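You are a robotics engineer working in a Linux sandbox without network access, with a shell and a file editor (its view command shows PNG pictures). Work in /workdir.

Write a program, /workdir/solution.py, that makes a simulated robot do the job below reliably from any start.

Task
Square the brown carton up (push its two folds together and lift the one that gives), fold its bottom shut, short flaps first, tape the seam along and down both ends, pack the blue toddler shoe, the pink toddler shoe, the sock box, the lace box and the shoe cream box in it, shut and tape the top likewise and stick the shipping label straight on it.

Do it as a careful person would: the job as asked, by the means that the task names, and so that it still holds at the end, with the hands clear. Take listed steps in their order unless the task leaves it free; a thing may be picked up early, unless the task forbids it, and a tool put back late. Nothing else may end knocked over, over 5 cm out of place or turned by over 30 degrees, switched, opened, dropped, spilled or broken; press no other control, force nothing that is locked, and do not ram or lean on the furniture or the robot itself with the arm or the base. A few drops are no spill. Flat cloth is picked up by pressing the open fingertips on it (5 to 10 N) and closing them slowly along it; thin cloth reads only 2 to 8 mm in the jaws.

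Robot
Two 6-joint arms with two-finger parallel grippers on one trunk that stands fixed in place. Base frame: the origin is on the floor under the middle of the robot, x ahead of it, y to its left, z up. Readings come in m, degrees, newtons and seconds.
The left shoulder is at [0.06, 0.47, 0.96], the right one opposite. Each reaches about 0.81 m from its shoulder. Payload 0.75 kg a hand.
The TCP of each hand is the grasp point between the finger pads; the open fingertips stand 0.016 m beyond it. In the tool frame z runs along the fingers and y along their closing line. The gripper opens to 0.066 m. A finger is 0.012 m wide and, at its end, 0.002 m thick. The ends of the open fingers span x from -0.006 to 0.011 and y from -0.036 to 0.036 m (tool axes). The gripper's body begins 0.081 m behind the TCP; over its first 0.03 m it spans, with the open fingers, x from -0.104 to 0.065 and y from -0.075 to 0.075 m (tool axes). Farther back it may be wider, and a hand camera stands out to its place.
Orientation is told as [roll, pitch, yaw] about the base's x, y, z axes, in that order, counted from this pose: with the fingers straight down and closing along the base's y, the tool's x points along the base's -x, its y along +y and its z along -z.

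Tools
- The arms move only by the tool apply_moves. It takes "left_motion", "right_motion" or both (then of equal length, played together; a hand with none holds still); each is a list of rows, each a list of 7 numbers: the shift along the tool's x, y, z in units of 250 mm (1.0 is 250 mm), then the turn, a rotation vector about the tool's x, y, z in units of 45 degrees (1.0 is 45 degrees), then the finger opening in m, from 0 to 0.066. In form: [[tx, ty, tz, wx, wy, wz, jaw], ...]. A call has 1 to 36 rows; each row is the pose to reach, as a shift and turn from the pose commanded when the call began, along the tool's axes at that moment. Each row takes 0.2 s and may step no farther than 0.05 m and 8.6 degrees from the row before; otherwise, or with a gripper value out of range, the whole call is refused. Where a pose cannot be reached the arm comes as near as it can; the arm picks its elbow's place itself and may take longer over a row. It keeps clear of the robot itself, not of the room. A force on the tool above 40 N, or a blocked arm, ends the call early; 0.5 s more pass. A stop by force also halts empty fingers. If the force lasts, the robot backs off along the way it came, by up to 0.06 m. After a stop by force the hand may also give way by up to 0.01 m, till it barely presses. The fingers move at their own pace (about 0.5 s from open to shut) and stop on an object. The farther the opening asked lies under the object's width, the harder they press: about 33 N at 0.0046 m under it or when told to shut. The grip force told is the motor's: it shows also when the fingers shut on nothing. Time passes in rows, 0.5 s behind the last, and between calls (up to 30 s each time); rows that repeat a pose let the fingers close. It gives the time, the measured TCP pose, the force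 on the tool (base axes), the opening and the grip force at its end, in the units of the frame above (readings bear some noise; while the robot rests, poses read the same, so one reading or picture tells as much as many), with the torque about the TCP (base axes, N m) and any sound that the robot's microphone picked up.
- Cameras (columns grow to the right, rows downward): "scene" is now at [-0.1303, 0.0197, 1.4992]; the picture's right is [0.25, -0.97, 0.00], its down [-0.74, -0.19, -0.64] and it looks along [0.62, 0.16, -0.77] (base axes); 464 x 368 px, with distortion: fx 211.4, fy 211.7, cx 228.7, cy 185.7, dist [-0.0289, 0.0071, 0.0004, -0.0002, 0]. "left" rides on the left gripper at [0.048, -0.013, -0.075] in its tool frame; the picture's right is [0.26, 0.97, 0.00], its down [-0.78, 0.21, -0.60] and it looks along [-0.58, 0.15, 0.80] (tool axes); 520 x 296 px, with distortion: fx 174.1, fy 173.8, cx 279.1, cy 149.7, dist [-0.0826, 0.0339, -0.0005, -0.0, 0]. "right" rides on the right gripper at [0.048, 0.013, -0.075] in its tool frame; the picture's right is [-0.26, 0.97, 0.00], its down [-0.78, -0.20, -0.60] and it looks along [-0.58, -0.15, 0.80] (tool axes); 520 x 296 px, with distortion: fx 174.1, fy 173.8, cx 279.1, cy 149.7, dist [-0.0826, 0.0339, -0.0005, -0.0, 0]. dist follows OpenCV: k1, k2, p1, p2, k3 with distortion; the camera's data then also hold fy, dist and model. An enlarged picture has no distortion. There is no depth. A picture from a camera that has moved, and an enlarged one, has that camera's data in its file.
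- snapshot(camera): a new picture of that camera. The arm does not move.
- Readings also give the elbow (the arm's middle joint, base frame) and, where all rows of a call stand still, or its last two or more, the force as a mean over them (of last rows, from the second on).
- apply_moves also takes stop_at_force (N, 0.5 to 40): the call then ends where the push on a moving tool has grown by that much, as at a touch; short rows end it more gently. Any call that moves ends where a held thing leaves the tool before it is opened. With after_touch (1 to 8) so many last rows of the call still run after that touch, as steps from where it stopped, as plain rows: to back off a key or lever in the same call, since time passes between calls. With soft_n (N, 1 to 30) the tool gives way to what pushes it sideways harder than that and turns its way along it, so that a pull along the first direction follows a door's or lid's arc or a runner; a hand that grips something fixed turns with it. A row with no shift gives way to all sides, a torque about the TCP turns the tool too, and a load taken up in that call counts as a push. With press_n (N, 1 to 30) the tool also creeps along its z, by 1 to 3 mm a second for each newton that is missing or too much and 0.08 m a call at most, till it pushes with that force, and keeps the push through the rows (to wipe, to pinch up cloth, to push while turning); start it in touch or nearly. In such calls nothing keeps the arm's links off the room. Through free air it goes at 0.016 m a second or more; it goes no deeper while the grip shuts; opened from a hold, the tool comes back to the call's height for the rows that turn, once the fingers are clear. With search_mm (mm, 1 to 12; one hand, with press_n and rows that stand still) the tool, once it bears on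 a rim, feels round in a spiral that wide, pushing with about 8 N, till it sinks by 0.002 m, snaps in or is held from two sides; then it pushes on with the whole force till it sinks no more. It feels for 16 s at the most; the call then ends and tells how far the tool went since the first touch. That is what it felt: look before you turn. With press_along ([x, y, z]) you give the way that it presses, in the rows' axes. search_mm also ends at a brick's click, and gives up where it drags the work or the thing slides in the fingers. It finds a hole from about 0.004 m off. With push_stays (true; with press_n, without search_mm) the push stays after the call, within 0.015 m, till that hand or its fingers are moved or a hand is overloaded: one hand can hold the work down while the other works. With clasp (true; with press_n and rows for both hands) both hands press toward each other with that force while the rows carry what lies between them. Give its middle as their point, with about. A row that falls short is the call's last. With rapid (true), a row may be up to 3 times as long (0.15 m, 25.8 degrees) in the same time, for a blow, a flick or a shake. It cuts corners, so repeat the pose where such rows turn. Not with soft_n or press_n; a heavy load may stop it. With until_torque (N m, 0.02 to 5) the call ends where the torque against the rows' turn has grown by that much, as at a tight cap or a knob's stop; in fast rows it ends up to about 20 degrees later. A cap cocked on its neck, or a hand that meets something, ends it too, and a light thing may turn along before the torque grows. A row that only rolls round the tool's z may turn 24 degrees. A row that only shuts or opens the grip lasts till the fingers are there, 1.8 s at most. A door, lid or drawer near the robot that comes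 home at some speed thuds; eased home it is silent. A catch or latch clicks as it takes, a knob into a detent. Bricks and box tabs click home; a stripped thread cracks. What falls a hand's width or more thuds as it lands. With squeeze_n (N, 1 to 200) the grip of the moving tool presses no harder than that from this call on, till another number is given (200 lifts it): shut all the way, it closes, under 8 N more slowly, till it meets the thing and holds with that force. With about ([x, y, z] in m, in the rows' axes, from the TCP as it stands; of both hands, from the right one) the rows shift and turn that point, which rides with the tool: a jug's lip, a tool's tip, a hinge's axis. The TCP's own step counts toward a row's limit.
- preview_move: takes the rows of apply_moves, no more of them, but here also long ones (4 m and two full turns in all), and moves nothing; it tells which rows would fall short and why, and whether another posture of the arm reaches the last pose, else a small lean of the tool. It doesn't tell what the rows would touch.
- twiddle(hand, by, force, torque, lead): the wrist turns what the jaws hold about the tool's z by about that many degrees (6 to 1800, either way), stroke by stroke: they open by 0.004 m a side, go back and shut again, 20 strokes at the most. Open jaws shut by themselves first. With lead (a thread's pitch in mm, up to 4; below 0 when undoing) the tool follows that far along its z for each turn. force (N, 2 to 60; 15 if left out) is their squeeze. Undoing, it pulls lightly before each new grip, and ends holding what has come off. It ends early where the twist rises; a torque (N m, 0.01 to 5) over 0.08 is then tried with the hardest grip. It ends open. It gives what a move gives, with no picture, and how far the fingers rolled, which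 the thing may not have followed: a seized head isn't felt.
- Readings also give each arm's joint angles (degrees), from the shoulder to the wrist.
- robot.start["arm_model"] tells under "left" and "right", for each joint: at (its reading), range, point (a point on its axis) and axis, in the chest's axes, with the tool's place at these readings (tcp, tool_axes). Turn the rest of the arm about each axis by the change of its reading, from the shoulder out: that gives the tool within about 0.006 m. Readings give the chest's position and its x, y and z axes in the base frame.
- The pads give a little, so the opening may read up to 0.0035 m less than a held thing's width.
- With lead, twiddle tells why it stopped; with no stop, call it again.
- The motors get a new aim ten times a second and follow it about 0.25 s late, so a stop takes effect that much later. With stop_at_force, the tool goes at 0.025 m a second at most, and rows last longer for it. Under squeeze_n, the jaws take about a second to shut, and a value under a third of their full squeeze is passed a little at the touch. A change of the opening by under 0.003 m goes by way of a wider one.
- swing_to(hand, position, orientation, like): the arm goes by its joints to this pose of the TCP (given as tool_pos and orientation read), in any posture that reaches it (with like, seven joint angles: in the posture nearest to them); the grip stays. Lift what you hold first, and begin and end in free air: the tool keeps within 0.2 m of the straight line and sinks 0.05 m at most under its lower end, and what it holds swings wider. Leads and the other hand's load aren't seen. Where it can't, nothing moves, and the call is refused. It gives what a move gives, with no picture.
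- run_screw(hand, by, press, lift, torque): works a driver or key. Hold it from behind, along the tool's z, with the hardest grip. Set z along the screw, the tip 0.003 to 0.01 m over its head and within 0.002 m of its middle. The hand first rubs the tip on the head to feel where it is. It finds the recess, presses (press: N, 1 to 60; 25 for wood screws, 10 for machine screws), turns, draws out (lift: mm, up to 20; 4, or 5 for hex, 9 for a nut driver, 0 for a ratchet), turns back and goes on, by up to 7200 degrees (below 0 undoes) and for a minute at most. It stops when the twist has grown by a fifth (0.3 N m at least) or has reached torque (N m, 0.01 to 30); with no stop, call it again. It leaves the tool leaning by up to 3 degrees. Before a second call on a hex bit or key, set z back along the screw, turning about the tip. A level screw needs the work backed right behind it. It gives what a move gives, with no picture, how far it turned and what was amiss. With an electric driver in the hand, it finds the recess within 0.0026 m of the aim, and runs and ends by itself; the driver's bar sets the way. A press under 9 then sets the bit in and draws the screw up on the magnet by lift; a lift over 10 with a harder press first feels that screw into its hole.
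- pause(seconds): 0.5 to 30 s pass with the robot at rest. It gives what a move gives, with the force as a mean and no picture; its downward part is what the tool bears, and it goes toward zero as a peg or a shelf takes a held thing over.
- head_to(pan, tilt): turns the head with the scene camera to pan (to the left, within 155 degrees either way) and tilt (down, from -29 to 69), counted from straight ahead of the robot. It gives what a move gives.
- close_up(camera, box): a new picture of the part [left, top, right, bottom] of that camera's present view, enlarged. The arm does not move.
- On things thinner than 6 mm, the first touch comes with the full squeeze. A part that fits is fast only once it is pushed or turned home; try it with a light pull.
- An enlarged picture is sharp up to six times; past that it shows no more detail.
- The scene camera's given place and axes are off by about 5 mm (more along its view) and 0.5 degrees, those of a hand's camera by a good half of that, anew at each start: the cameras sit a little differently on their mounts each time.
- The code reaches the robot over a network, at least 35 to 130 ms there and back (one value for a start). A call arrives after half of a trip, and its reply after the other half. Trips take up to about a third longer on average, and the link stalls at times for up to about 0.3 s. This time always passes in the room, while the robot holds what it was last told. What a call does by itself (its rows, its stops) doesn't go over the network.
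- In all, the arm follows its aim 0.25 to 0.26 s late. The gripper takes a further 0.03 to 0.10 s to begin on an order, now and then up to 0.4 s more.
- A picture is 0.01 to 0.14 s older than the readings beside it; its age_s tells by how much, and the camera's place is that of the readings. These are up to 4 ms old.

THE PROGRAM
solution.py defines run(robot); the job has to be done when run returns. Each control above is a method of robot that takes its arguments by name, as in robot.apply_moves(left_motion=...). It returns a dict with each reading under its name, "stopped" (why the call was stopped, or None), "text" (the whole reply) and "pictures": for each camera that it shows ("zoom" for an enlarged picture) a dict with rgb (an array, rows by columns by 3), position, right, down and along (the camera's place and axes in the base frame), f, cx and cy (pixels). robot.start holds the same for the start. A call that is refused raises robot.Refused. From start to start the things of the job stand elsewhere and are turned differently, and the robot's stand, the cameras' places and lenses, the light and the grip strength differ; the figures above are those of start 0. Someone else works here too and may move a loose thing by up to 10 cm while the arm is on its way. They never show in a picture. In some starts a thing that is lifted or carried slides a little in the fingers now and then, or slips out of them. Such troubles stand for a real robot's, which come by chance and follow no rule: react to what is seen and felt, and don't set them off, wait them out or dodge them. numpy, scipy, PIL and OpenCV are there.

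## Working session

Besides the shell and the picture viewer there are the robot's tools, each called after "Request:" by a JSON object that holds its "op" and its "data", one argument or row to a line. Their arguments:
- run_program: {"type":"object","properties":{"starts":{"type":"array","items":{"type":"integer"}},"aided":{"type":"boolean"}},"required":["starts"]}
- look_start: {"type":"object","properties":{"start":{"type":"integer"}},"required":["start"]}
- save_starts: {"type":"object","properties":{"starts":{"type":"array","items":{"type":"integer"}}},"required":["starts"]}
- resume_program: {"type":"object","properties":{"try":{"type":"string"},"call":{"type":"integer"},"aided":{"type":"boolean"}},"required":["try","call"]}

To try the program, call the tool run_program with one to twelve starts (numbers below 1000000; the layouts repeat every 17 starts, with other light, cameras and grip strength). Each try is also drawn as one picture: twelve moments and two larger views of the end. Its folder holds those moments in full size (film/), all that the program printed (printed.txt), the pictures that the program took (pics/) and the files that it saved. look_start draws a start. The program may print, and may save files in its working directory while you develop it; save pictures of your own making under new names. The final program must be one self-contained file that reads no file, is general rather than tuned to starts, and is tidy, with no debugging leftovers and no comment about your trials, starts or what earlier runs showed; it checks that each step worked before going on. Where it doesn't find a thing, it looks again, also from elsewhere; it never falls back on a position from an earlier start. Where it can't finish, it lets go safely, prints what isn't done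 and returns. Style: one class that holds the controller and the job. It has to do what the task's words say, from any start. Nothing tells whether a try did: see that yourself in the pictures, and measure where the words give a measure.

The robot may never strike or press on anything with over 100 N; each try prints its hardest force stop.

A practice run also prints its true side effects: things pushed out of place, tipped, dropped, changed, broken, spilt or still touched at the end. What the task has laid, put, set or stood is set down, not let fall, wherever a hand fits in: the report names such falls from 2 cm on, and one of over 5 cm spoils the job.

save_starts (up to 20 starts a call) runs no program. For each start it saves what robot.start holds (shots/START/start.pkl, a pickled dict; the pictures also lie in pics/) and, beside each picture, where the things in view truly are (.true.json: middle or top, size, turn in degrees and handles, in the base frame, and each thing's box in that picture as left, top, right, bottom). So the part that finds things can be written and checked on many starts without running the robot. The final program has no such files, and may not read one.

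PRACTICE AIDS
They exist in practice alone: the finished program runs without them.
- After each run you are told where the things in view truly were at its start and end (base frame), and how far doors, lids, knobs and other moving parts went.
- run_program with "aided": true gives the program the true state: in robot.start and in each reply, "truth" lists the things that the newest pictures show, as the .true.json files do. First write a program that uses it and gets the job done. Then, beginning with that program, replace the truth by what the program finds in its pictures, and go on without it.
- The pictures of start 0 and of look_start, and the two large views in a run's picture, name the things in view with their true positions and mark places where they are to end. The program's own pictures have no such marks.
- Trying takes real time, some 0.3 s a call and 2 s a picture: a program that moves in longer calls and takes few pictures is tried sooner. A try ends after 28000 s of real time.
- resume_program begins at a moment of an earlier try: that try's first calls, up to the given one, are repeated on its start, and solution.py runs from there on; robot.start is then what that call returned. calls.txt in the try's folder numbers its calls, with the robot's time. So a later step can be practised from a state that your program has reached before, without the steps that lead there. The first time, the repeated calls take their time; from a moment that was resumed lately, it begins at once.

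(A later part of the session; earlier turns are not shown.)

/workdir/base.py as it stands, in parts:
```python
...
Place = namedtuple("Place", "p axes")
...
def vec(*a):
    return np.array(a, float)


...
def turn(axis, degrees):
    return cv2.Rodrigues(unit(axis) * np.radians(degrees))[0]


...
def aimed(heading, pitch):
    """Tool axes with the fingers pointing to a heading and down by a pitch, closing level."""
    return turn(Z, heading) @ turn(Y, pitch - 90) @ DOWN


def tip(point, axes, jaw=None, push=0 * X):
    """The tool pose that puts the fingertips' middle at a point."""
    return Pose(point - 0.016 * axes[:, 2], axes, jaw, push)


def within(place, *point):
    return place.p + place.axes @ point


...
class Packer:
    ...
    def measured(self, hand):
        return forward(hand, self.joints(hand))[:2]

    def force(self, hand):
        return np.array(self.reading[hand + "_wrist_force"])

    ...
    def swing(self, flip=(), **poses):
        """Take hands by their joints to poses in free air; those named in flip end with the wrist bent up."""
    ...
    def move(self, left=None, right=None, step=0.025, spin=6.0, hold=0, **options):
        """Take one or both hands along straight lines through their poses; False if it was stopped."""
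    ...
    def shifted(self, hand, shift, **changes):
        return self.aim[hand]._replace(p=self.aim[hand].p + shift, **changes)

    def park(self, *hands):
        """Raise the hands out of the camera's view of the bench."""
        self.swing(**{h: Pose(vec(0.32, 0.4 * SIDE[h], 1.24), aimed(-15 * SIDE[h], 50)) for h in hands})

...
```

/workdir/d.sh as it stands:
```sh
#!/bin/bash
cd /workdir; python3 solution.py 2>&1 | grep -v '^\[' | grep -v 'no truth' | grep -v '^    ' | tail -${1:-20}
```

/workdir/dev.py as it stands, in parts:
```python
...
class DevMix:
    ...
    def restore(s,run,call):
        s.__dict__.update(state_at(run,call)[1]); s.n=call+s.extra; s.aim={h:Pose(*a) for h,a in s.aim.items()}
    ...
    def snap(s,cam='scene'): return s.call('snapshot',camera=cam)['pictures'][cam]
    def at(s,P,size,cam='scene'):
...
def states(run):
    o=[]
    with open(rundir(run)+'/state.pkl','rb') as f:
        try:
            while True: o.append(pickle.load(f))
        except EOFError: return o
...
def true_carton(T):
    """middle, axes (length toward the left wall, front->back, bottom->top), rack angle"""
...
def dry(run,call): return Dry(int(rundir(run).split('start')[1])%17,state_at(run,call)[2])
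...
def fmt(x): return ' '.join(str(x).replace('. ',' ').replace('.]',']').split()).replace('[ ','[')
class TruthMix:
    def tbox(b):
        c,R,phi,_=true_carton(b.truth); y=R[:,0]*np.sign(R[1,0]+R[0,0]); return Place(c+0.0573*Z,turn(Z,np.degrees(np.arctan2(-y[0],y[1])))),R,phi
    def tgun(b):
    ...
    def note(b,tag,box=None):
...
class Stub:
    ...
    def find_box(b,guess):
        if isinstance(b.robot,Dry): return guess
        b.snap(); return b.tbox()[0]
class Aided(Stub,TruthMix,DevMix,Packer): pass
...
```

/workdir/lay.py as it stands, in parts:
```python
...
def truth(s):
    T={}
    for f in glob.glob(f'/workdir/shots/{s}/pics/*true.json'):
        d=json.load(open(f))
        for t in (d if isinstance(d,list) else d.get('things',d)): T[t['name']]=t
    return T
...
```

Request:
{"op": "resume_program", "data": {
  "try": "068_start14",
  "call": 314,
  "aided": true
}}

```text
start 14: the program ran to its end; ended at 611 s after 10 calls; force stops 0; side effects: none; picture: runs/070_start14/film.png
truly, at the start (base frame, m): blue toddler shoe middle [0.444, -0.457, 0.781], turned 1.0 degrees; brown carton inside top [0.405, 0.13, 0.828], turned -90.0 degrees; pink toddler shoe middle [0.594, -0.331, 0.781], turned -108.0 degrees; sock box middle [0.459, -0.301, 0.756], turned 68.0 degrees; lace box middle [0.327, -0.352, 0.752], turned -81.0 degrees; shoe cream box middle [0.485, -0.392, 0.757], turned -89.0 degrees; shipping label middle [0.685, 0.235, 0.815], turned -90.0 degrees; brown carton back bottom flap middle [0.356, -0.04, 0.752], turned to 0.0 degrees (shut 90.0, open 0.0); brown carton front bottom flap middle [0.356, 0.13, 0.742], turned to 0.0 degrees (shut 90.0, open 0.0); brown carton right wall middle [0.455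, -0.08, 0.745], turned to 2.0 degrees (shut 90.0, open 0.0); brown carton right bottom flap middle [0.36, -0.08, 0.745], turned to -0.0 degrees (shut 90.0, open 0.0); brown carton left bottom flap middle [0.36, 0.17, 0.749], turned to 0.0 degrees (shut 90.0, open 0.0); brown carton back wall middle [0.455, -0.04, 0.752], turned to 178.0 degrees (shut 90.0, open 0.0); brown carton left wall middle [0.455, 0.17, 0.749], turned to 2.0 degrees (shut 90.0, open 0.0); brown carton back top flap middle [0.554, -0.04, 0.752], turned to 0.0 degrees (shut 90.0, open 0.0); brown carton front top flap middle [0.554, 0.13, 0.742], turned to 0.0 degrees (shut 90.0, open 0.0)
truly, at the end (base frame, m): brown carton middle [0.457, -0.074, 0.797], turned -177.0 degrees; shipping label middle [0.685, 0.235, 0.815], turned -90.0 degrees
truly, parts that move: brown carton back bottom flap turns from 90 (shut) to 0 (open) degrees: 0 at the start, 0 to 0 on the way, 0 at the end; brown carton front bottom flap turns from 90 (shut) to 0 (open) degrees: 0 at the start, 0 to 0 on the way, 0 at the end; brown carton right wall turns from 90 (shut) to 0 (open) degrees: 2 at the start, 2 to 87.8 on the way, 87.8 at the end; brown carton right bottom flap turns from 90 (shut) to 0 (open) degrees: -0 at the start, -0 to -0 on the way, -0 at the end; brown carton left bottom flap turns from 90 (shut) to 0 (open) degrees: 0 at the start, 0 to 0 on the way, 0 at the end; brown carton back wall turns from 90 (shut) to 0 (open) degrees: 178 at the start, 92.2 to 178 on the way, 92.2 at the end; brown carton left wall turns from 90 (shut) to 0 (open) degrees: 2 at the start, 2 to 87.8 on the way, 87.8 at the end; brown carton back top flap turns from 90 (shut) to 0 (open) degrees: 0 at the start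, 0 to 89.9 on the way, 89.9 at the end
[322] shoved box[0.45 0.013 0.854] -87 tilt0 rack88 l90 r90 f90 b90 L e[1 4 4] F[-1 1 -3] w0 R e[3 -1 0] F[-0 -1 -0] w0
ERR ValueError('Expected input `a` to have shape (3,) or (N, 3), got (0,)') ['run:15', 'find_box:198', 'tbox:166', 'true_carton:95', 'scipy.spatial.transform._rotation.Rotation.align_vectors:3510']
```

```bash
cd /workdir && python3 mont.py - 5 330 'g:pics/[34]*[mt].png'
```

```text
/workdir/runs/070_start14 2 (264, 1650, 3)
```

View /workdir/pics/a.png

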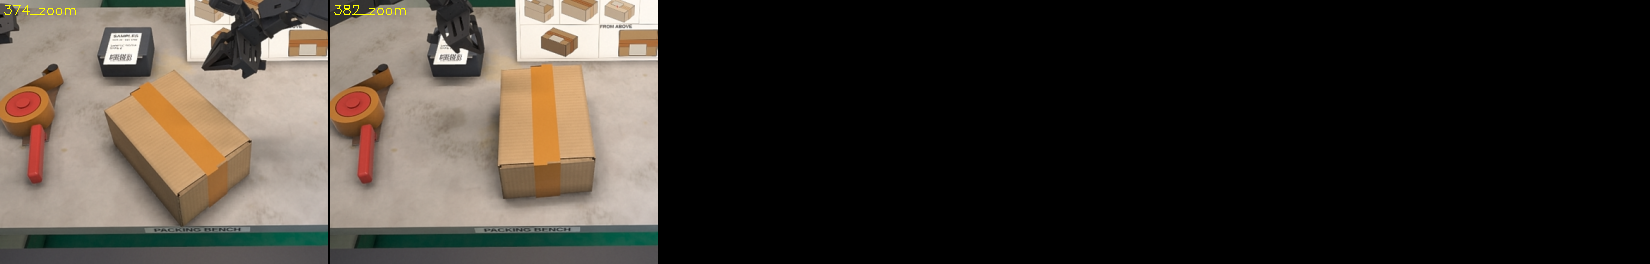

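```bash
cd /workdir && python3 - <<'E'
s=open('dev.py').read()
s=s.replace("        b.snap(); return b.tbox()[0]","        b.at(guess.p,0.6); return b.tbox()[0]")
open('dev.py','w').write(s)
E
```

```text
(no output)
```

Request:
{"op": "resume_program", "data": {
  "try": "068_start14",
  "call": 314,
  "aided": true
}}

```text
start 14: the program ran to its end; ended at 611 s after 10 calls; force stops 0; side effects: none; picture: runs/071_start14/film.png
truly, at the start (base frame, m): blue toddler shoe middle [0.444, -0.457, 0.781], turned 1.0 degrees; brown carton inside top [0.405, 0.13, 0.828], turned -90.0 degrees; pink toddler shoe middle [0.594, -0.331, 0.781], turned -108.0 degrees; sock box middle [0.459, -0.301, 0.756], turned 68.0 degrees; lace box middle [0.327, -0.352, 0.752], turned -81.0 degrees; shoe cream box middle [0.485, -0.392, 0.757], turned -89.0 degrees; shipping label middle [0.685, 0.235, 0.815], turned -90.0 degrees; brown carton back bottom flap middle [0.356, -0.04, 0.752], turned to 0.0 degrees (shut 90.0, open 0.0); brown carton front bottom flap middle [0.356, 0.13, 0.742], turned to 0.0 degrees (shut 90.0, open 0.0); brown carton right wall middle [0.455, -0.08, 0.745], turned to 2.0 degrees (shut 90.0, open 0.0); brown carton right bottom flap middle [0.36, -0.08, 0.745], turned to -0.0 degrees (shut 90.0, open 0.0); brown carton left bottom flap middle [0.36, 0.17, 0.749], turned to 0.0 degrees (shut 90.0, open 0.0); brown carton back wall middle [0.455, -0.04, 0.752], turned to 178.0 degrees (shut 90.0, open 0.0); brown carton left wall middle [0.455, 0.17, 0.749], turned to 2.0 degrees (shut 90.0, open 0.0); brown carton back top flap middle [0.554, -0.04, 0.752], turned to 0.0 degrees (shut 90.0, open 0.0); brown carton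 front top flap middle [0.554, 0.13, 0.742], turned to 0.0 degrees (shut 90.0, open 0.0)
truly, at the end (base frame, m): brown carton middle [0.455, -0.076, 0.797], turned -176.0 degrees; shipping label middle [0.685, 0.235, 0.815], turned -90.0 degrees
truly, parts that move: brown carton back bottom flap turns from 90 (shut) to 0 (open) degrees: 0 at the start, 0 to 0 on the way, 0 at the end; brown carton front bottom flap turns from 90 (shut) to 0 (open) degrees: 0 at the start, 0 to 0 on the way, 0 at the end; brown carton right wall turns from 90 (shut) to 0 (open) degrees: 2 at the start, 2 to 87.8 on the way, 87.8 at the end; brown carton right bottom flap turns from 90 (shut) to 0 (open) degrees: -0 at the start, -0 to -0 on the way, -0 at the end; brown carton left bottom flap turns from 90 (shut) to 0 (open) degrees: 0 at the start, 0 to 0 on the way, 0 at the end; brown carton back wall turns from 90 (shut) to 0 (open) degrees: 178 at the start, 92.2 to 178 on the way, 92.2 at the end; brown carton left wall turns from 90 (shut) to 0 (open) degrees: 2 at the start, 2 to 87.8 on the way, 87.8 at the end; brown carton back top flap turns from 90 (shut) to 0 (open) degrees: 0 at the start, 0 to 89.9 on the way, 89.9 at the end
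[322] shoved box[0.446 0.011 0.854] -86 tilt0 rack88 l90 r90 f90 b90 L e[1 4 5] F[0 -0 -3] w0 R e[1 0 -1] F[-0 1 1] w0
ERR ValueError('Expected input `a` to have shape (3,) or (N, 3), got (0,)') ['run:15', 'find_box:198', 'tbox:166', 'true_carton:95', 'scipy.spatial.transform._rotation.Rotation.align_vectors:3510']
```

```bash
cd /workdir && python3 mont.py - 5 330 'g:pics/[34]*[mt].png'
```

```text
/workdir/runs/071_start14 4 (264, 1650, 3)
```

View /workdir/pics/a.png

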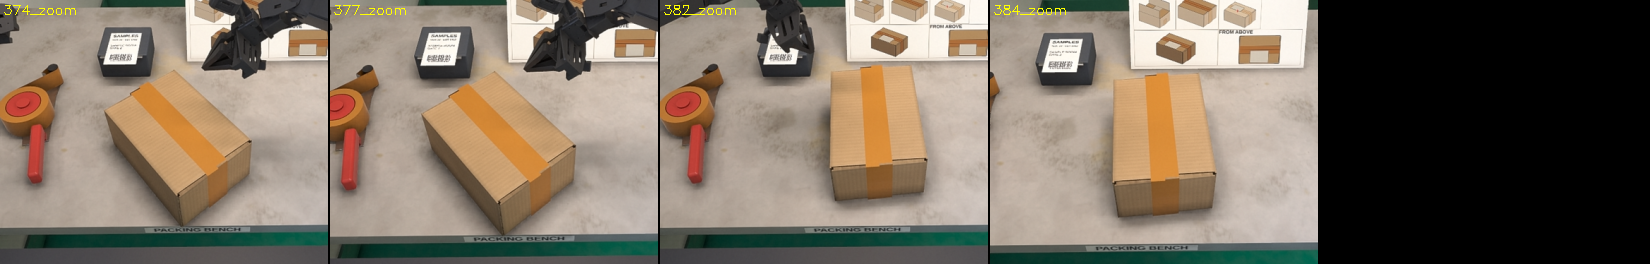

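```bash
cd /workdir && python3 - <<'E'
s=open('dev.py').read()
s=s.replace("        c,R,phi,_=true_carton(b.truth); y=","        if any('flap' in n for n in b.truth): b.lastc=true_carton(b.truth)\n        c,R,phi,_=b.lastc; y=")
open('dev.py','w').write(s)
from dev import *
r=states(71)[-1][2]; print([t['name'] for t in r['truth']])
E
```

```text
['brown carton', 'shipping label']
```

Request:
{"op": "resume_program", "data": {
  "try": "068_start14",
  "call": 314,
  "aided": true
}}

```text
start 14: the program ran to its end; ended at 648 s after 43 calls; force stops 0; side effects: pk label is still touched; picture: runs/072_start14/film.png
truly, at the start (base frame, m): blue toddler shoe middle [0.444, -0.457, 0.781], turned 1.0 degrees; brown carton inside top [0.405, 0.13, 0.828], turned -90.0 degrees; pink toddler shoe middle [0.594, -0.331, 0.781], turned -108.0 degrees; sock box middle [0.459, -0.301, 0.756], turned 68.0 degrees; lace box middle [0.327, -0.352, 0.752], turned -81.0 degrees; shoe cream box middle [0.485, -0.392, 0.757], turned -89.0 degrees; shipping label middle [0.685, 0.235, 0.815], turned -90.0 degrees; brown carton back bottom flap middle [0.356, -0.04, 0.752], turned to 0.0 degrees (shut 90.0, open 0.0); brown carton front bottom flap middle [0.356, 0.13, 0.742], turned to 0.0 degrees (shut 90.0, open 0.0); brown carton right wall middle [0.455, -0.08, 0.745], turned to 2.0 degrees (shut 90.0, open 0.0); brown carton right bottom flap middle [0.36, -0.08, 0.745], turned to -0.0 degrees (shut 90.0, open 0.0); brown carton left bottom flap middle [0.36, 0.17, 0.749], turned to 0.0 degrees (shut 90.0, open 0.0); brown carton back wall middle [0.455, -0.04, 0.752], turned to 178.0 degrees (shut 90.0, open 0.0); brown carton left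 wall middle [0.455, 0.17, 0.749], turned to 2.0 degrees (shut 90.0, open 0.0); brown carton back top flap middle [0.554, -0.04, 0.752], turned to 0.0 degrees (shut 90.0, open 0.0); brown carton front top flap middle [0.554, 0.13, 0.742], turned to 0.0 degrees (shut 90.0, open 0.0)
truly, at the end (base frame, m): brown carton middle [0.458, -0.074, 0.797], turned -177.0 degrees; shipping label middle [0.45, 0.058, 0.864], turned -89.0 degrees; brown carton back top flap middle [0.444, 0.055, 0.853], turned to 89.9 degrees (shut 90.0, open 0.0); brown carton front top flap middle [0.455, -0.031, 0.853], turned to 89.9 degrees (shut 90.0, open 0.0); brown carton back wall middle [0.442, 0.099, 0.797], turned to 92.2 degrees (shut 90.0, open 0.0); brown carton right top flap middle [0.366, 0.009, 0.849], turned to 89.7 degrees (shut 90.0, open 0.0); brown carton left wall middle [0.576, 0.019, 0.797], turned to 87.8 degrees (shut 90.0, open 0.0); brown carton right wall middle [0.323, 0.005, 0.797], turned to 87.8 degrees (shut 90.0, open 0.0); label feeder middle [0.711, 0.235, 0.777], turned -90.0 degrees; carton leaflet middle [0.809, -0.125, 0.873], turned -90.0 degrees; red tape gun middle [0.491, 0.417, 0.769], turned 13.0 degrees
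truly, parts that move: brown carton back bottom flap turns from 90 (shut) to 0 (open) degrees: 0 at the start, 0 to 0 on the way, 0 at the end; brown carton front bottom flap turns from 90 (shut) to 0 (open) degrees: 0 at the start, 0 to 0 on the way, 0 at the end; brown carton right wall turns from 90 (shut) to 0 (open) degrees: 2 at the start, 2 to 87.8 on the way, 87.8 at the end; brown carton right bottom flap turns from 90 (shut) to 0 (open) degrees: -0 at the start, -0 to -0 on the way, -0 at the end; brown carton left bottom flap turns from 90 (shut) to 0 (open) degrees: 0 at the start, 0 to 0 on the way, 0 at the end; brown carton back wall turns from 90 (shut) to 0 (open) degrees: 178 at the start, 92.2 to 178 on the way, 92.2 at the end; brown carton left wall turns from 90 (shut) to 0 (open) degrees: 2 at the start, 2 to 87.8 on the way, 87.8 at the end; brown carton back top flap turns from 90 (shut) to 0 (open) degrees: 0 at the start, 0 to 89.9 on the way, 89.9 at the end
[322] shoved box[0.45 0.012 0.854] -87 tilt0 rack88 l90 r90 f90 b90 L e[1 4 4] F[-1 0 -2] w0 R e[2 0 -0] F[-0 1 1] w0
[330] tip[0.644 0.233 0.824] F[-7 4 8] w0.0002 [0.688, 0.234, 0.825] y-91.0 t2 [0.815, 0.835]
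[334] tip[0.405 0.051 0.951] F[-0 5 2] w0.0002 [0.442, 0.057, 0.933] y-88.0 t26 [0.911, 0.956]
[337] tip[0.406 0.051 0.916] F[-2 4 0] w0.0002 [0.441, 0.057, 0.896] y-89.0 t33 [0.867, 0.925]
[340] tip[0.41 0.05 0.89] F[-0 1 -3] w0.0002 [0.45, 0.056, 0.878] y-89.0 t24 [0.855, 0.901]
[343] tip[0.409 0.051 0.873] F[-1 4 -1] w0.0002 [0.452, 0.057, 0.871] y-89.0 t12 [0.855, 0.886]
[347] tip[0.41 0.05 0.873] F[-1 1 -1] w0.0002 [0.452, 0.057, 0.871] y-89.0 t14 [0.855, 0.887]
[350] tip[0.41 0.051 0.876] F[-0 -2 -2] w0.0143 [0.451, 0.058, 0.868] y-89.0 t17 [0.855, 0.88]
[353] tip[0.371 0.05 0.872] F[3 -5 -2] w0.0143 [0.45, 0.058, 0.864] y-89.0 t16 [0.855, 0.874]
[356] tip[0.309 0.044 0.916] F[0 -5 -2] w0.0143 [0.45, 0.058, 0.864] y-89.0 t16 [0.855, 0.873]
```

```bash
cd /workdir && python3 mont.py - 5 330 'g:pics/[34]*[mt].png'
```

```text
/workdir/runs/072_start14 23 (1320, 1650, 3)
```

View /workdir/pics/a.png

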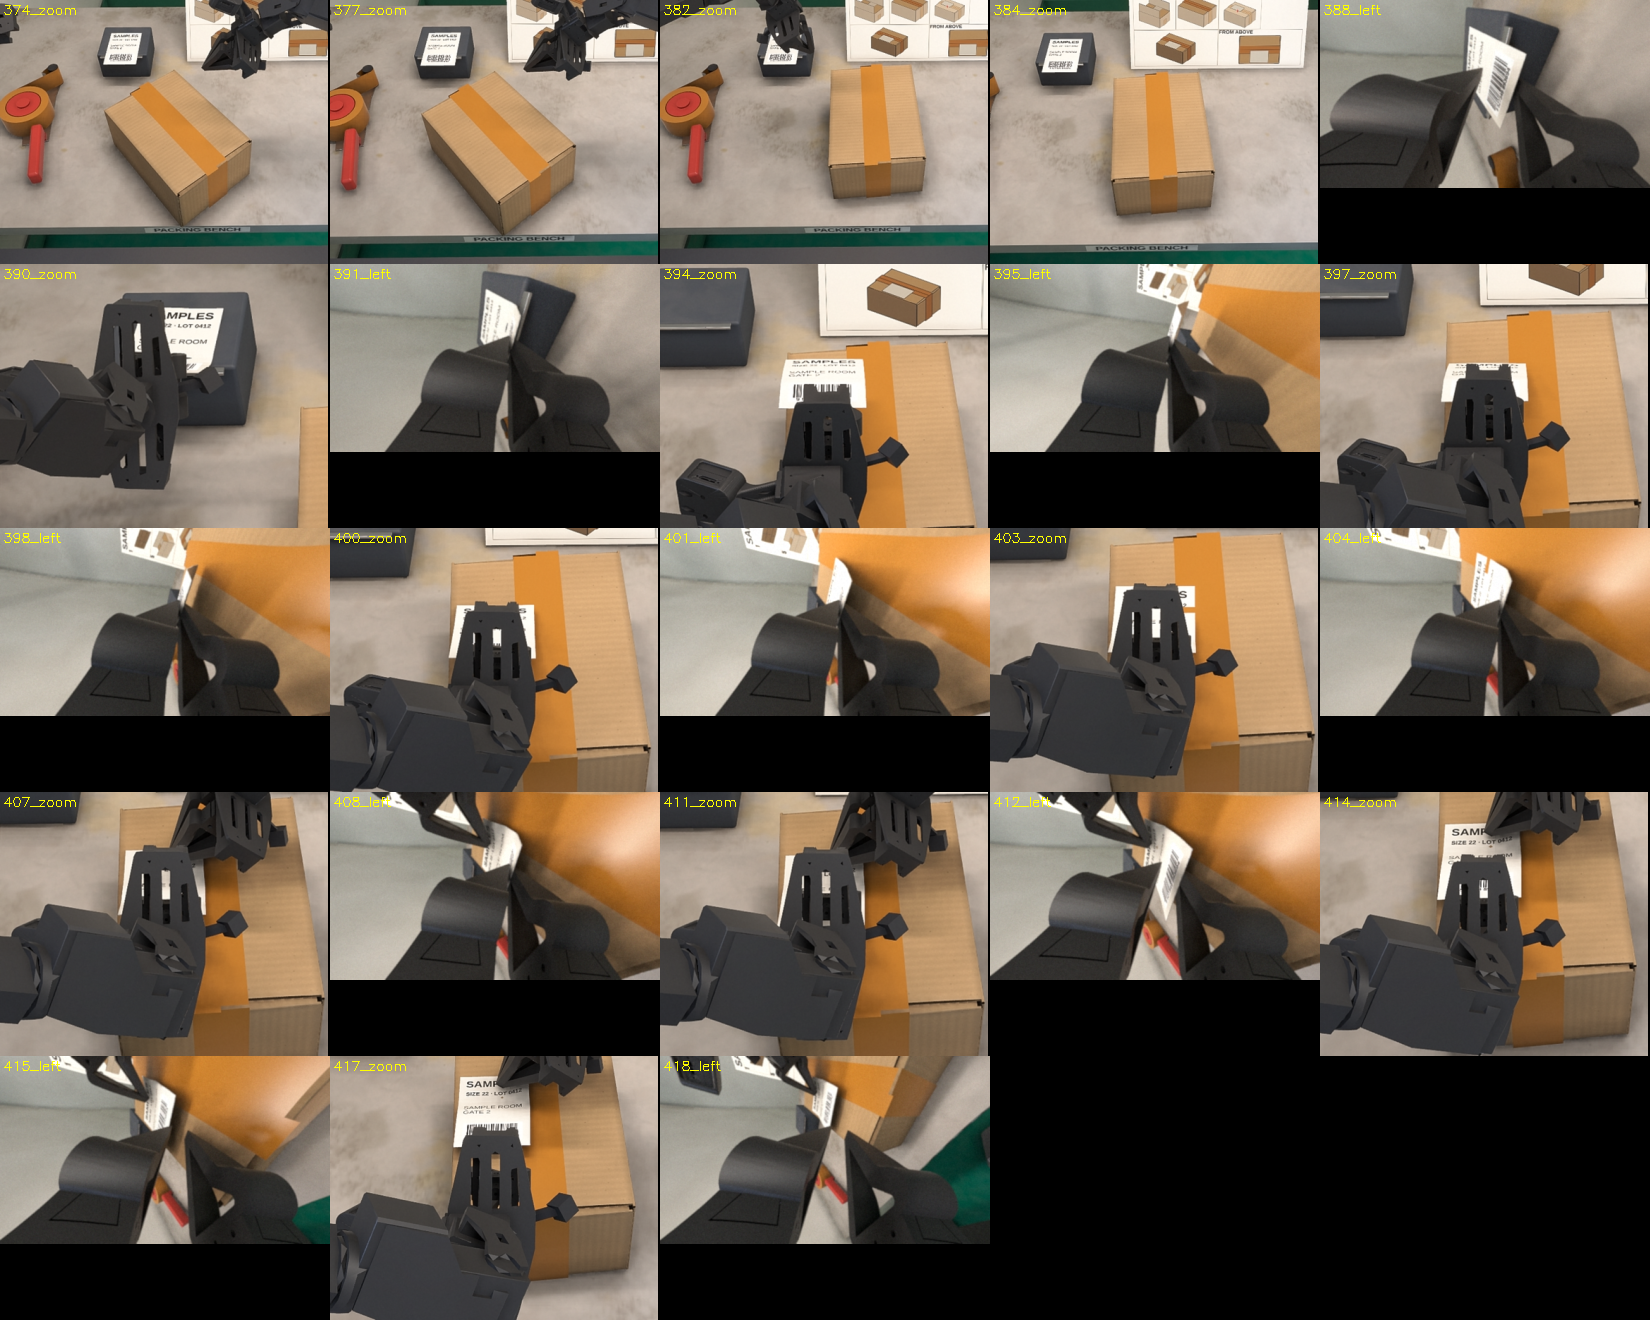

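```bash
cd /workdir && cp solution.py exp72.py && tail -2 runs/072*/calls.txt && cat > solution.py <<'E'
import sys
sys.path.insert(0,'/workdir')
from dev import *
AT=72,355
@guarded
def run(robot):
    b=Aided(robot); b.restore(*AT)
    box=Place(vec(0.45,0.012,0.855),turn(Z,-87))
    rub=lambda x,y,z,f=0: tip(within(box,-0.046+x,y,z),box.axes@aimed(180,50),0,-f*Z)
    b.park('left')
    def show():
        if isinstance(robot,Dry): return b.note('')
        b.at(within(box,-0.04,0,0),0.2); t=b.truth.get('shipping label',{})
        print(fmt(f"[{b.n}] tip{b.measured('right')[0]+0.016*b.measured('right')[1][:,2]} F{b.force('right').round()} {t.get('centre')} y{t.get('yaw')} t{t.get('tilt')} {t.get('foot_top_z')} {b.tbox()[0].p}"))
    show()
    b.move(right=[rub(0,0,0,6)],step=0.008); show()
    b.move(right=[rub(0,-0.06,0,6)],step=0.008); show()
    for x in (-0.026,0.026):
        b.move(right=[b.shifted('right',0.02*Z,push=0*Z),rub(x,0.05,0.02),rub(x,0.05,0,6),rub(x,-0.06,0,6)],step=0.01); show()
    b.move(right=b.shifted('right',0.1*Z,push=0*Z)); b.park('right'); show()
    b.swing(left=tip(within(box,-0.11,0,0.0),box.axes@aimed(0,35),0.066)); b.snap('left'); b.at(within(box,-0.04,0,0),0.2,'left'); b.park('left')
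if __name__=='__main__': run(dry(*AT))
E
./d.sh
```

```text
356 647.9 s close_up
357 648.0 s snapshot
   [ 19 -34  92  -4  80   3] [ 42  56  43  36  57 -65]
   [ 19 -34  92  -4  80   3] [ 45  47  57  39  50 -67]
   [ 19 -34  92  -4  80   3] [ 49  38  75  43  41 -71]
   [ 19 -34  92  -4  80   3] [ 51  41  67  39  42 -65]
   [ 19 -34  92  -4  80   3] [ 47  34  81  46  40 -76]
   [ 19 -34  92  -4  80   3] [ 11 -36  95   3  79  -1]
```

Request:
{"op": "resume_program", "data": {
  "try": "072_start14",
  "call": 355,
  "aided": true
}}

```text
start 14: the program ran to its end; ended at 688 s after 19 calls; force stops 0; side effects: pk carton right is still touched; picture: runs/073_start14/film.png
truly, at the start (base frame, m): blue toddler shoe middle [0.444, -0.457, 0.781], turned 1.0 degrees; brown carton inside top [0.405, 0.13, 0.828], turned -90.0 degrees; pink toddler shoe middle [0.594, -0.331, 0.781], turned -108.0 degrees; sock box middle [0.459, -0.301, 0.756], turned 68.0 degrees; lace box middle [0.327, -0.352, 0.752], turned -81.0 degrees; shoe cream box middle [0.485, -0.392, 0.757], turned -89.0 degrees; shipping label middle [0.685, 0.235, 0.815], turned -90.0 degrees; brown carton back bottom flap middle [0.356, -0.04, 0.752], turned to 0.0 degrees (shut 90.0, open 0.0); brown carton front bottom flap middle [0.356, 0.13, 0.742], turned to 0.0 degrees (shut 90.0, open 0.0); brown carton right wall middle [0.455, -0.08, 0.745], turned to 2.0 degrees (shut 90.0, open 0.0); brown carton right bottom flap middle [0.36, -0.08, 0.745], turned to -0.0 degrees (shut 90.0, open 0.0); brown carton left bottom flap middle [0.36, 0.17, 0.749], turned to 0.0 degrees (shut 90.0, open 0.0); brown carton back wall middle [0.455, -0.04, 0.752], turned to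 178.0 degrees (shut 90.0, open 0.0); brown carton left wall middle [0.455, 0.17, 0.749], turned to 2.0 degrees (shut 90.0, open 0.0); brown carton back top flap middle [0.554, -0.04, 0.752], turned to 0.0 degrees (shut 90.0, open 0.0); brown carton front top flap middle [0.554, 0.13, 0.742], turned to 0.0 degrees (shut 90.0, open 0.0)
truly, at the end (base frame, m): brown carton middle [0.322, -0.118, 0.797], turned -176.0 degrees; shipping label middle [0.31, 0.014, 0.855], turned -88.0 degrees
truly, parts that move: brown carton back bottom flap turns from 90 (shut) to 0 (open) degrees: 0 at the start, 0 to 0 on the way, 0 at the end; brown carton front bottom flap turns from 90 (shut) to 0 (open) degrees: 0 at the start, 0 to 0 on the way, 0 at the end; brown carton right wall turns from 90 (shut) to 0 (open) degrees: 2 at the start, 2 to 87.8 on the way, 87.8 at the end; brown carton right bottom flap turns from 90 (shut) to 0 (open) degrees: -0 at the start, -0 to -0 on the way, -0 at the end; brown carton left bottom flap turns from 90 (shut) to 0 (open) degrees: 0 at the start, 0 to 0 on the way, 0 at the end; brown carton back wall turns from 90 (shut) to 0 (open) degrees: 178 at the start, 92.2 to 178 on the way, 92.2 at the end; brown carton left wall turns from 90 (shut) to 0 (open) degrees: 2 at the start, 2 to 87.8 on the way, 87.8 at the end; brown carton back top flap turns from 90 (shut) to 0 (open) degrees: 0 at the start, 0 to 90 on the way, 89.9 at the end
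[359] tip[0.48 0.061 0.862] F[-1 -1 16] [0.449, 0.058, 0.86] y-89.0 t10 [0.855, 0.865] [0.45 0.012 0.854]
[361] tip[0.462 0.05 0.862] F[8 4 7] [0.44, 0.053, 0.855] y-89.0 t0 [0.855, 0.855] [0.441 0.008 0.854]
[363] tip[0.405 0.048 0.862] F[7 3 6] [0.398, 0.053, 0.855] y-87.0 t0 [0.855, 0.855] [0.4 0.008 0.854]
[365] tip[0.404 0.074 0.861] F[7 4 6] [0.312, 0.03, 0.855] y-79.0 t0 [0.855, 0.855] [0.321 -0.014 0.854]
[367] tip[0.439 -0.005 0.849] F[21 -0 -1] [0.307, 0.014, 0.855] y-87.0 t0 [0.855, 0.855] [0.309 -0.032 0.855]
[370] tip[0.33 -0.396 1.229] F[2 0 2] [0.31, 0.014, 0.855] y-88.0 t0 [0.855, 0.855] [0.309 -0.032 0.855]
```

```bash
cd /workdir && python3 mont.py - 4 330 'g:pics/[34]*[mt].png'
```

```text
/workdir/runs/073_start14 8 (528, 1320, 3)
```

View /workdir/pics/a.png

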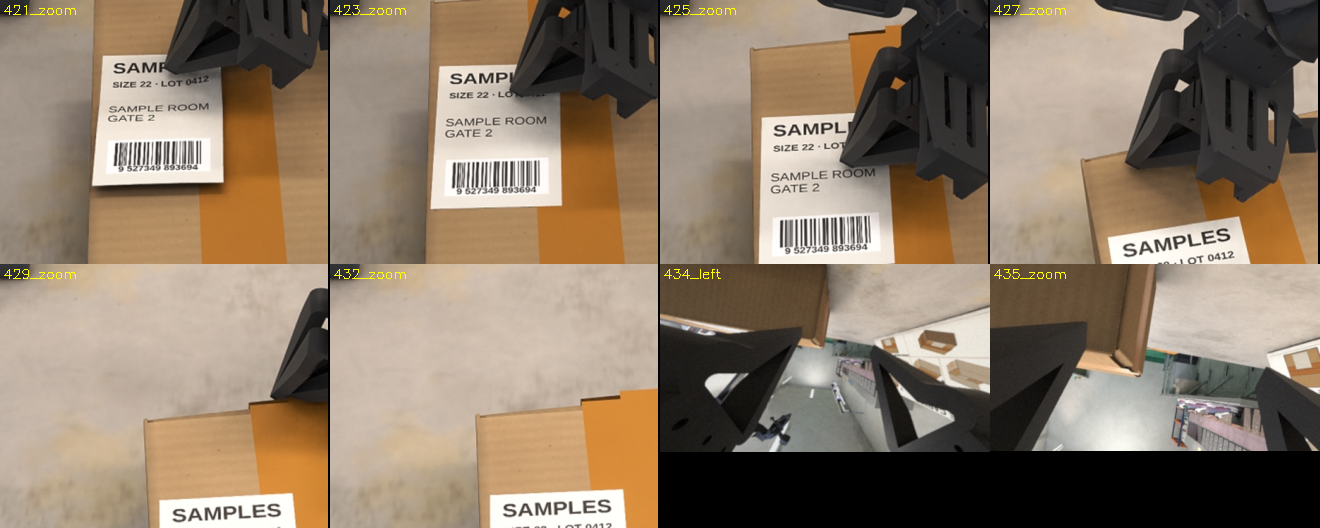

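```bash
cd /workdir && cat runs/012*/solution.py runs/012*/printed.txt | cut -c1-220; cat runs/015*/solution.py runs/015*/printed.txt | cut -c1-220; cat runs/024*/solution.py runs/024*/printed.txt | cut -c1-220
```

```text
import sys, os, time
sys.path.insert(0,'/workdir')
from lib import *
def run(robot):
    b=Bot(robot); t0=time.time()
    C=V(0.45,0.07,0.8)
    def see(tag): b.rep(tag); b.at(C,0.65); tru(b)
    x=0.455
    RL=frame(V(0,0,-1),Y); RR=frame(V(0,0.55,-1),-X)
    def low(p): return tip(p,RR,0.05)
    b.move(left=tip((x,0.275,0.85),RL,0),right=low((x,-0.185,0.85)))
    b.swing('left',*tip((x,0.275,0.8),RL)[:2]); b.swing('right',*low((x,-0.185,0.8))[:2])
    L=tip((x,0.265,0.739),RL,0)
    b.move(left=L,right=low((x,-0.185,0.748)),step=0.015)
    def arc(a,r=0.165): return low((x,0.015-r*np.cos(np.radians(a)),0.748+r*np.sin(np.radians(a))))
    b.move(left=L,right=arc(0),step=0.005)
    for f,a in ((8,0),(10,14),(14,14),(18,16),(22,18)):
        b.move(left=push('left',L,-f*0.7*Y),right=push('right',arc(a),f*Y),step=0.01); see(f)
        if b.truth.get('brown carton left wall',{'now':0})['now']>15: break
    b.move(left=L,right=arc(45,0.155),step=0.01); see('35')
[6] 8
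 l p=[0.451 0.269 0.755] e=[ 1 19 -2] dq=[ 2.  0. -0.7 0.8 -0.9 -0.1] F=[-7.2, 7.8, 13.6] w=0.0
 r p=[ 0.451 -0.156 0.759] e=[ 8 -18 -7] dq=[ 2.1 -0.5 -0.5 0.8 0.3 -0.4] F=[-2.0, -6.0, 5.4] w=0.0504
   T btf=0 bw=178 fbf=0 lbf=0 ltf=0 lw=2 rbf=-0 rw=2 inside [0.409, 0.151, 0.829] y-93 tNone gun [0.474, 0.409, 0.769] y10 t0
[8] 10
 l p=[0.451 0.269 0.755] e=[ 2 23 -2] dq=[ 2.3 -0. -0.7 0.9 -1.  0.3] F=[-6.8, 12.1, 12.3] w=0.0
 r p=[ 0.444 -0.156 0.781] e=[ 5 -28 -26] dq=[ 2.7 -2.3 -1.  1.2 0.2 -0.7] F=[0.4, -9.0, -3.1] w=0.0502
   T btf=0 bw=178 fbf=0 lbf=0 ltf=0 lw=2 rbf=-0 rw=2 inside [0.407, 0.155, 0.835] y-94 tNone gun [0.474, 0.409, 0.769] y10 t0
[10] 14
 l p=[0.452 0.269 0.755] e=[ 5 30 -3] dq=[ 3.1 -0.2 -0.8 1.5 -1.3 0.1] F=[-5.7, 13.2, 13.1] w=0.0
 r p=[ 0.445 -0.155 0.781] e=[ 12 -37 -27] dq=[ 4. -2.3 -1.1 1.7 0.2 -0.8] F=[2.1, -13.0, -2.5] w=0.0504
   T btf=0 bw=178 fbf=0 lbf=0 ltf=0 lw=2 rbf=-0 rw=2 inside [0.407, 0.155, 0.835] y-94 tNone gun [0.474, 0.409, 0.769] y10 t0
[12] 18
 l p=[0.452 0.269 0.755] e=[ 7 37 -4] dq=[ 4. -0.2 -0.8 1.8 -1.4 0.1] F=[-6.7, 16.5, 12.5] w=0.0
 r p=[ 0.445 -0.155 0.784] e=[ 20 -48 -31] dq=[ 5.3 -2.6 -1.2 2.  0.3 -0.8] F=[1.8, -19.4, -1.5] w=0.0504
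   T btf=0 bw=178 fbf=0 lbf=0 ltf=0 lw=2 rbf=-0 rw=2 inside [0.407, 0.156, 0.836] y-93 tNone gun [0.474, 0.409, 0.769] y10 t0
[14] 22
 l p=[0.452 0.269 0.755] e=[10 44 -5] dq=[ 4.9 -0.3 -0.9 2.2 -1.5 0.2] F=[-8.2, 19.3, 11.9] w=0.0
 r p=[ 0.446 -0.155 0.789] e=[ 28 -58 -34] dq=[ 6.8 -2.8 -1.4 2.4 0.2 -0.6] F=[1.3, -24.4, -1.3] w=0.0504
   T btf=0 bw=178 fbf=0 lbf=0 ltf=0 lw=2 rbf=-0 rw=2 inside [0.408, 0.157, 0.838] y-93 tNone gun [0.474, 0.409, 0.769] y10 t0
[16] 35
 l p=[0.452 0.27 0.754] e=[-3 5 -1] dq=[ 0.2 0. -0.3 0.3 -0.7 0.3] F=[-2.2, 2.6, 14.3] w=0.0
 r p=[ 0.465 -0.13  0.849] e=[ 10 -27 -22] dq=[ 2.9 -1.8 -0.9 0.8 -0.5 0.5] F=[-1.0, -9.2, 0.7] w=0.05
   T bw=146 lbf=0 ltf=0 lw=34 rbf=-0 rtf=-0 rw=34 carton [0.462, 0.147, 0.742] y-91 t0 inside [0.413, 0.148, 0.829] y-91 tNone gun [0.474, 0.409, 0.769] y10 t0
import sys, os, time
sys.path.insert(0,'/workdir')
from lib import *
def run(robot):
    b=Bot(robot); resync(b,12)
    C=V(0.45,0.10,0.83)
    def ang(): return [b.truth[f'brown carton {w} wall']['now'] for w in ('left','right','back') if f'brown carton {w} wall' in b.truth][:1]
    def see(tag): print(b.n,tag,ang(),b.truth['brown carton inside']['top'],b.last['right_tool_pos'],b.last['right_wrist_force'])
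    x=0.46
    RR=frame(V(0,1,-1),-X)
    def low(p): return tip(p,RR,0.05)
    b.at(C,0.65)
    def arc(a,r=0.165,y=0.02): return low((x,y-r*np.cos(np.radians(a)),0.753+r*np.sin(np.radians(a))))
    RL=frame(V(0,-2.7,-1),Y)
    b.move(left=tip((x,0.275,0.745),frame(V(0,-0.8,-1),Y),0),right=arc(40,0.172))
    b.move(left=tip((x,0.27,0.79),RL,0),right=arc(75,0.17),step=0.02); see('L')
    x=0.42
    b.move(left=tip((x,0.15,0.785),RL,0),right=arc(75,0.17,-0.1),step=0.02); see('L')
    b.move(right=[arc(a,0.17,-0.1) for a in range(75,116,5)],step=0.02); see(115)
    b.at(C,0.65)
    b.move(left=[tip((x,0.15,0.785),RL,0),tip((x,0.2,0.81),RL,0),tip((x,0.33,0.85),RL,0)],right=[arc(a,0.165,-0.1) for a in (118,120,122)],step=0.02); see(125)
    for A in (125,140,165):
        b.move(right=[arc(a,0.165,-0.1) for a in range(120,A+1,5)],step=0.02); see(A)
    b.at(C,0.65)
    for A in range(150,29,-15):
        b.move(right=[arc(A,0.17,-0.1)],step=0.02); see(A)
    b.at(C,0.65)
    b.call('pause',seconds=20); see('wait')
STOP 4 stopped in row 5 (left hand): the force on the tool passed its limit at 40 N (the readings are from after the stop); the commanded pose is now the measured one
4 L [65.7] [0.444, 0.131, 0.863] [0.4677, -0.0898, 0.889] [3.2, -0.7, 0.0]
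5 L [81.8] [0.408, 0.022, 0.86] [0.4194, -0.154, 0.9242] [4.5, 1.6, -0.1]
6 115 [121.2] [0.406, 0.02, 0.857] [0.4184, -0.0427, 0.9216] [-3.3, -4.3, 1.1]
8 125 [115.2] [0.405, 0.042, 0.828] [0.4191, -0.0266, 0.9078] [-3.2, -4.8, 1.0]
9 125 [117.8] [0.405, 0.043, 0.828] [0.42, -0.0195, 0.9037] [-4.0, -4.9, 0.6]
10 140 [132.1] [0.407, 0.047, 0.828] [0.4183, 0.0129, 0.8738] [-2.7, -4.6, 1.8]
11 165 [135.0] [0.426, 0.088, 0.828] [0.4356, 0.0534, 0.8619] [-8.8, -17.2, 28.9]
13 150 [134.9] [0.426, 0.087, 0.828] [0.4238, 0.0372, 0.8461] [5.0, 3.6, -0.9]
14 135 [115.9] [0.424, 0.094, 0.828] [0.4165, 0.0114, 0.8768] [4.6, 3.5, -2.9]
15 120 [99.0] [0.424, 0.094, 0.828] [0.4163, -0.0237, 0.9049] [4.1, 4.0, -0.9]
16 105 [86.0] [0.424, 0.094, 0.828] [0.4167, -0.0652, 0.9215] [4.5, 3.3, -2.0]
17 90 [84.1] [0.424, 0.094, 0.828] [0.4172, -0.1096, 0.9298] [3.5, 2.4, -1.5]
18 75 [84.1] [0.424, 0.094, 0.828] [0.4177, -0.1528, 0.9256] [4.3, 2.8, -0.9]
19 60 [84.1] [0.424, 0.094, 0.828] [0.4166, -0.1921, 0.9087] [4.3, 1.3, -1.5]
20 45 [84.1] [0.424, 0.094, 0.828] [0.417, -0.2268, 0.8895] [-0.4, 1.1, 1.1]
21 30 [84.1] [0.424, 0.094, 0.828] [0.4174, -0.2543, 0.855] [1.6, 1.4, 1.9]
23 wait [84.1] [0.424, 0.094, 0.828] [0.4161, -0.2554, 0.853] [-0.8, 0.8, 1.3]
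import sys
sys.path.insert(0,'/workdir')
from dev import *
def aimed(az,pitch): return turn(Z,az)@frame(vec(cs(pitch)[0],0,-cs(pitch)[1]),Y)
def pinch(c,A,out,jaw,lean=16):
    R=A@aimed(0,lean)
    return {h:Pose(c+A@vec(-out,g*0.127,0),R,jaw) for h,g in SIDE.items()}
AZ={'left':-100,'right':60}
def short(c,A,a,r,pitch,F=0):
    return {h:tip(c+A@vec(0,g*(0.127-r*cs(a)[1]+0.005*cs(a)[0]),0.052+r*cs(a)[0]+0.008*cs(a)[1]),aimed(AZ[h],pitch),0,-F*A@vec(0,g*cs(a)[0],cs(a)[1])) for h,g in SIDE.items()}
def run(robot):
    b=Dev(robot)
    C=vec(0.38,0.08,0.92)
    def see(t,p=1):
        if p: b.at(C,0.6)
        b.rep(); c,R=b.tc(t); return (c,turn(Z,np.degrees(np.arctan2(-R[0,0],R[1,0])))) if not hasattr(robot,'dry') else (vec(0.36,0.08,0.881),turn(Z,-40))
    c=vec(0.473,0.084,0.828); A=turn(Z,-2)
    b.move(**{h:b.shifted(h,0.15*Z) for h in HANDS})
    o=pinch(c+0.15*Z,A,0.21,0.066)
    for h in HANDS: b.swing(h,o[h],flip=False)
    b.move(**pinch(c,A,0.18,0.066)); see('front')
    b.move(**pinch(c,A,0.115,0.066),step=0.015); see('in',0)
    b.move(**pinch(c,A,0.115,0)); see('pinch',0)
    D=vec(0.35,0.09,0.828)
    b.move(**both([pinch(c+(D-c)*t+Z*(vec(0.088,0.141)@cs(90*t)-0.088+0.02),turn(Z,-40*t)@turn(Y,90*t),0.115,0,16-6*t) for t in np.linspace(0,1,10)]),step=0.02,spin=5)
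    D[2]=0.886; A=turn(Z,-40)@turn(Y,90)
    b.move(**pinch(D,A,0.115,0,10),step=0.01); see('down')
    b.move(**pinch(D,A,0.115,0.06,10))
    b.move(**pinch(D,A,0.175,0.06,3)); c,A=see('up')
    b.move(**short(c+0.08*Z,A,-50,0.08,45))
    b.move(**short(c,A,-20,0.065,45))
    b.move(**both([short(c,A,a,r,45+a/6,F) for a,r,F in ((0,0.06,0),(30,0.06,3),(60,0.055,4),(90,0.045,4),(115,0.04,4),(135,0.04,4))]),step=0.008,hold=10); see('over')
    b.move(**both([short(c,A,a,0.07,60) for a in (90,30)]+[short(c+0.05*Z,A,0,0.07,60)])); see('rel')
if __name__=='__main__': run(dry(20,0))
!! 4 left hand out of rea row 7 (row 7: the arm would meet the robot's body; short by 0.005 m and 0.0 degrees)
!! 4 right hand out of re row 7 (row 7: the arm would meet the robot's body; short by 0.004 m and 0.0 degrees)
[6] l[0.296 0.216 0.833] e[0 0 0] F[-1 2 3] w0.0657 r[ 0.289 -0.037 0.832] e[0 0 0] F[ 0 -4 2] w0.0659
[6] front c[0.473 0.084 0.828] yaw-2 ax[ 1.   -0.03 -0.  ] bw=96 lw=84 rbf=2 rw=84
[7] l[0.365 0.214 0.831] e[ 3 -1 3] F[-2 2 3] w0.0657 r[ 0.357 -0.035 0.834] e[3 4 6] F[-2 -4 2] w0.0659
[7] in c[0.473 0.084 0.828] yaw-2 ax[ 1.   -0.03 -0.  ] bw=96 lw=84 rbf=2 rw=84
[8] l[0.362 0.204 0.831] e[ 0 -11 3] F[-1 -3 -1] w0.0025 r[ 0.353 -0.026 0.835] e[ 0 13 7] F[1 2 0] w0.0025
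[8] pinch c[0.466 0.096 0.829] yaw-3 ax[ 1.   -0.06 -0.  ] bw=93 lbf=2 lw=87 rbf=-3 rw=87
[11] l[0.431 0.186 1.003] e[ 0 -2 2] F[ 5 -5 -1] w0.0023 r[ 0.272 -0.007 1.006] e[3 0 5] F[5 8 1] w0.0025
[11] down c[0.348 0.098 0.907] yaw-37 ax[ 0.05  0.01 -1.  ] bw=95 lbf=-7 lw=85 rbf=1 rw=85
[14] l[0.431 0.189 1.064] e[-1 2 3] F[ 0 0 -2] w0.0594 r[ 0.269 -0.009 1.068] e[ 1 -2 7] F[-3 -7 -4] w0.0596
[14] up c[0.359 0.1   0.881] yaw-35 ax[ 0.  0. -1.] bw=96 lw=84 rbf=1 rw=84
[18] l[0.426 0.148 0.956] e[ 4 -11 31] F[-6 -1 19] w0.0 r[0.306 0.011 0.964] e[10 10 38] F[ 1 -2 20] w0.0
[18] over c[0.351 0.089 0.881] yaw-37 ax[ 0.  0. -1.] bbf=-3 bw=93 fbf=-3 lbf=75 lw=87 rbf=75 rw=87
[20] l[0.449 0.193 1.07 ] e[3 4 4] F[-6 3 -3] w0.0 r[ 0.272 -0.03 1.074] e[ 1 -2 7] F[ 1 1 -2] w0.0
[20] rel c[0.353 0.097 0.881] yaw-36 ax[-0. -0. -1.] bbf=-2 bw=92 fbf=-1 lbf=41 lw=88 rbf=41 rw=88
```

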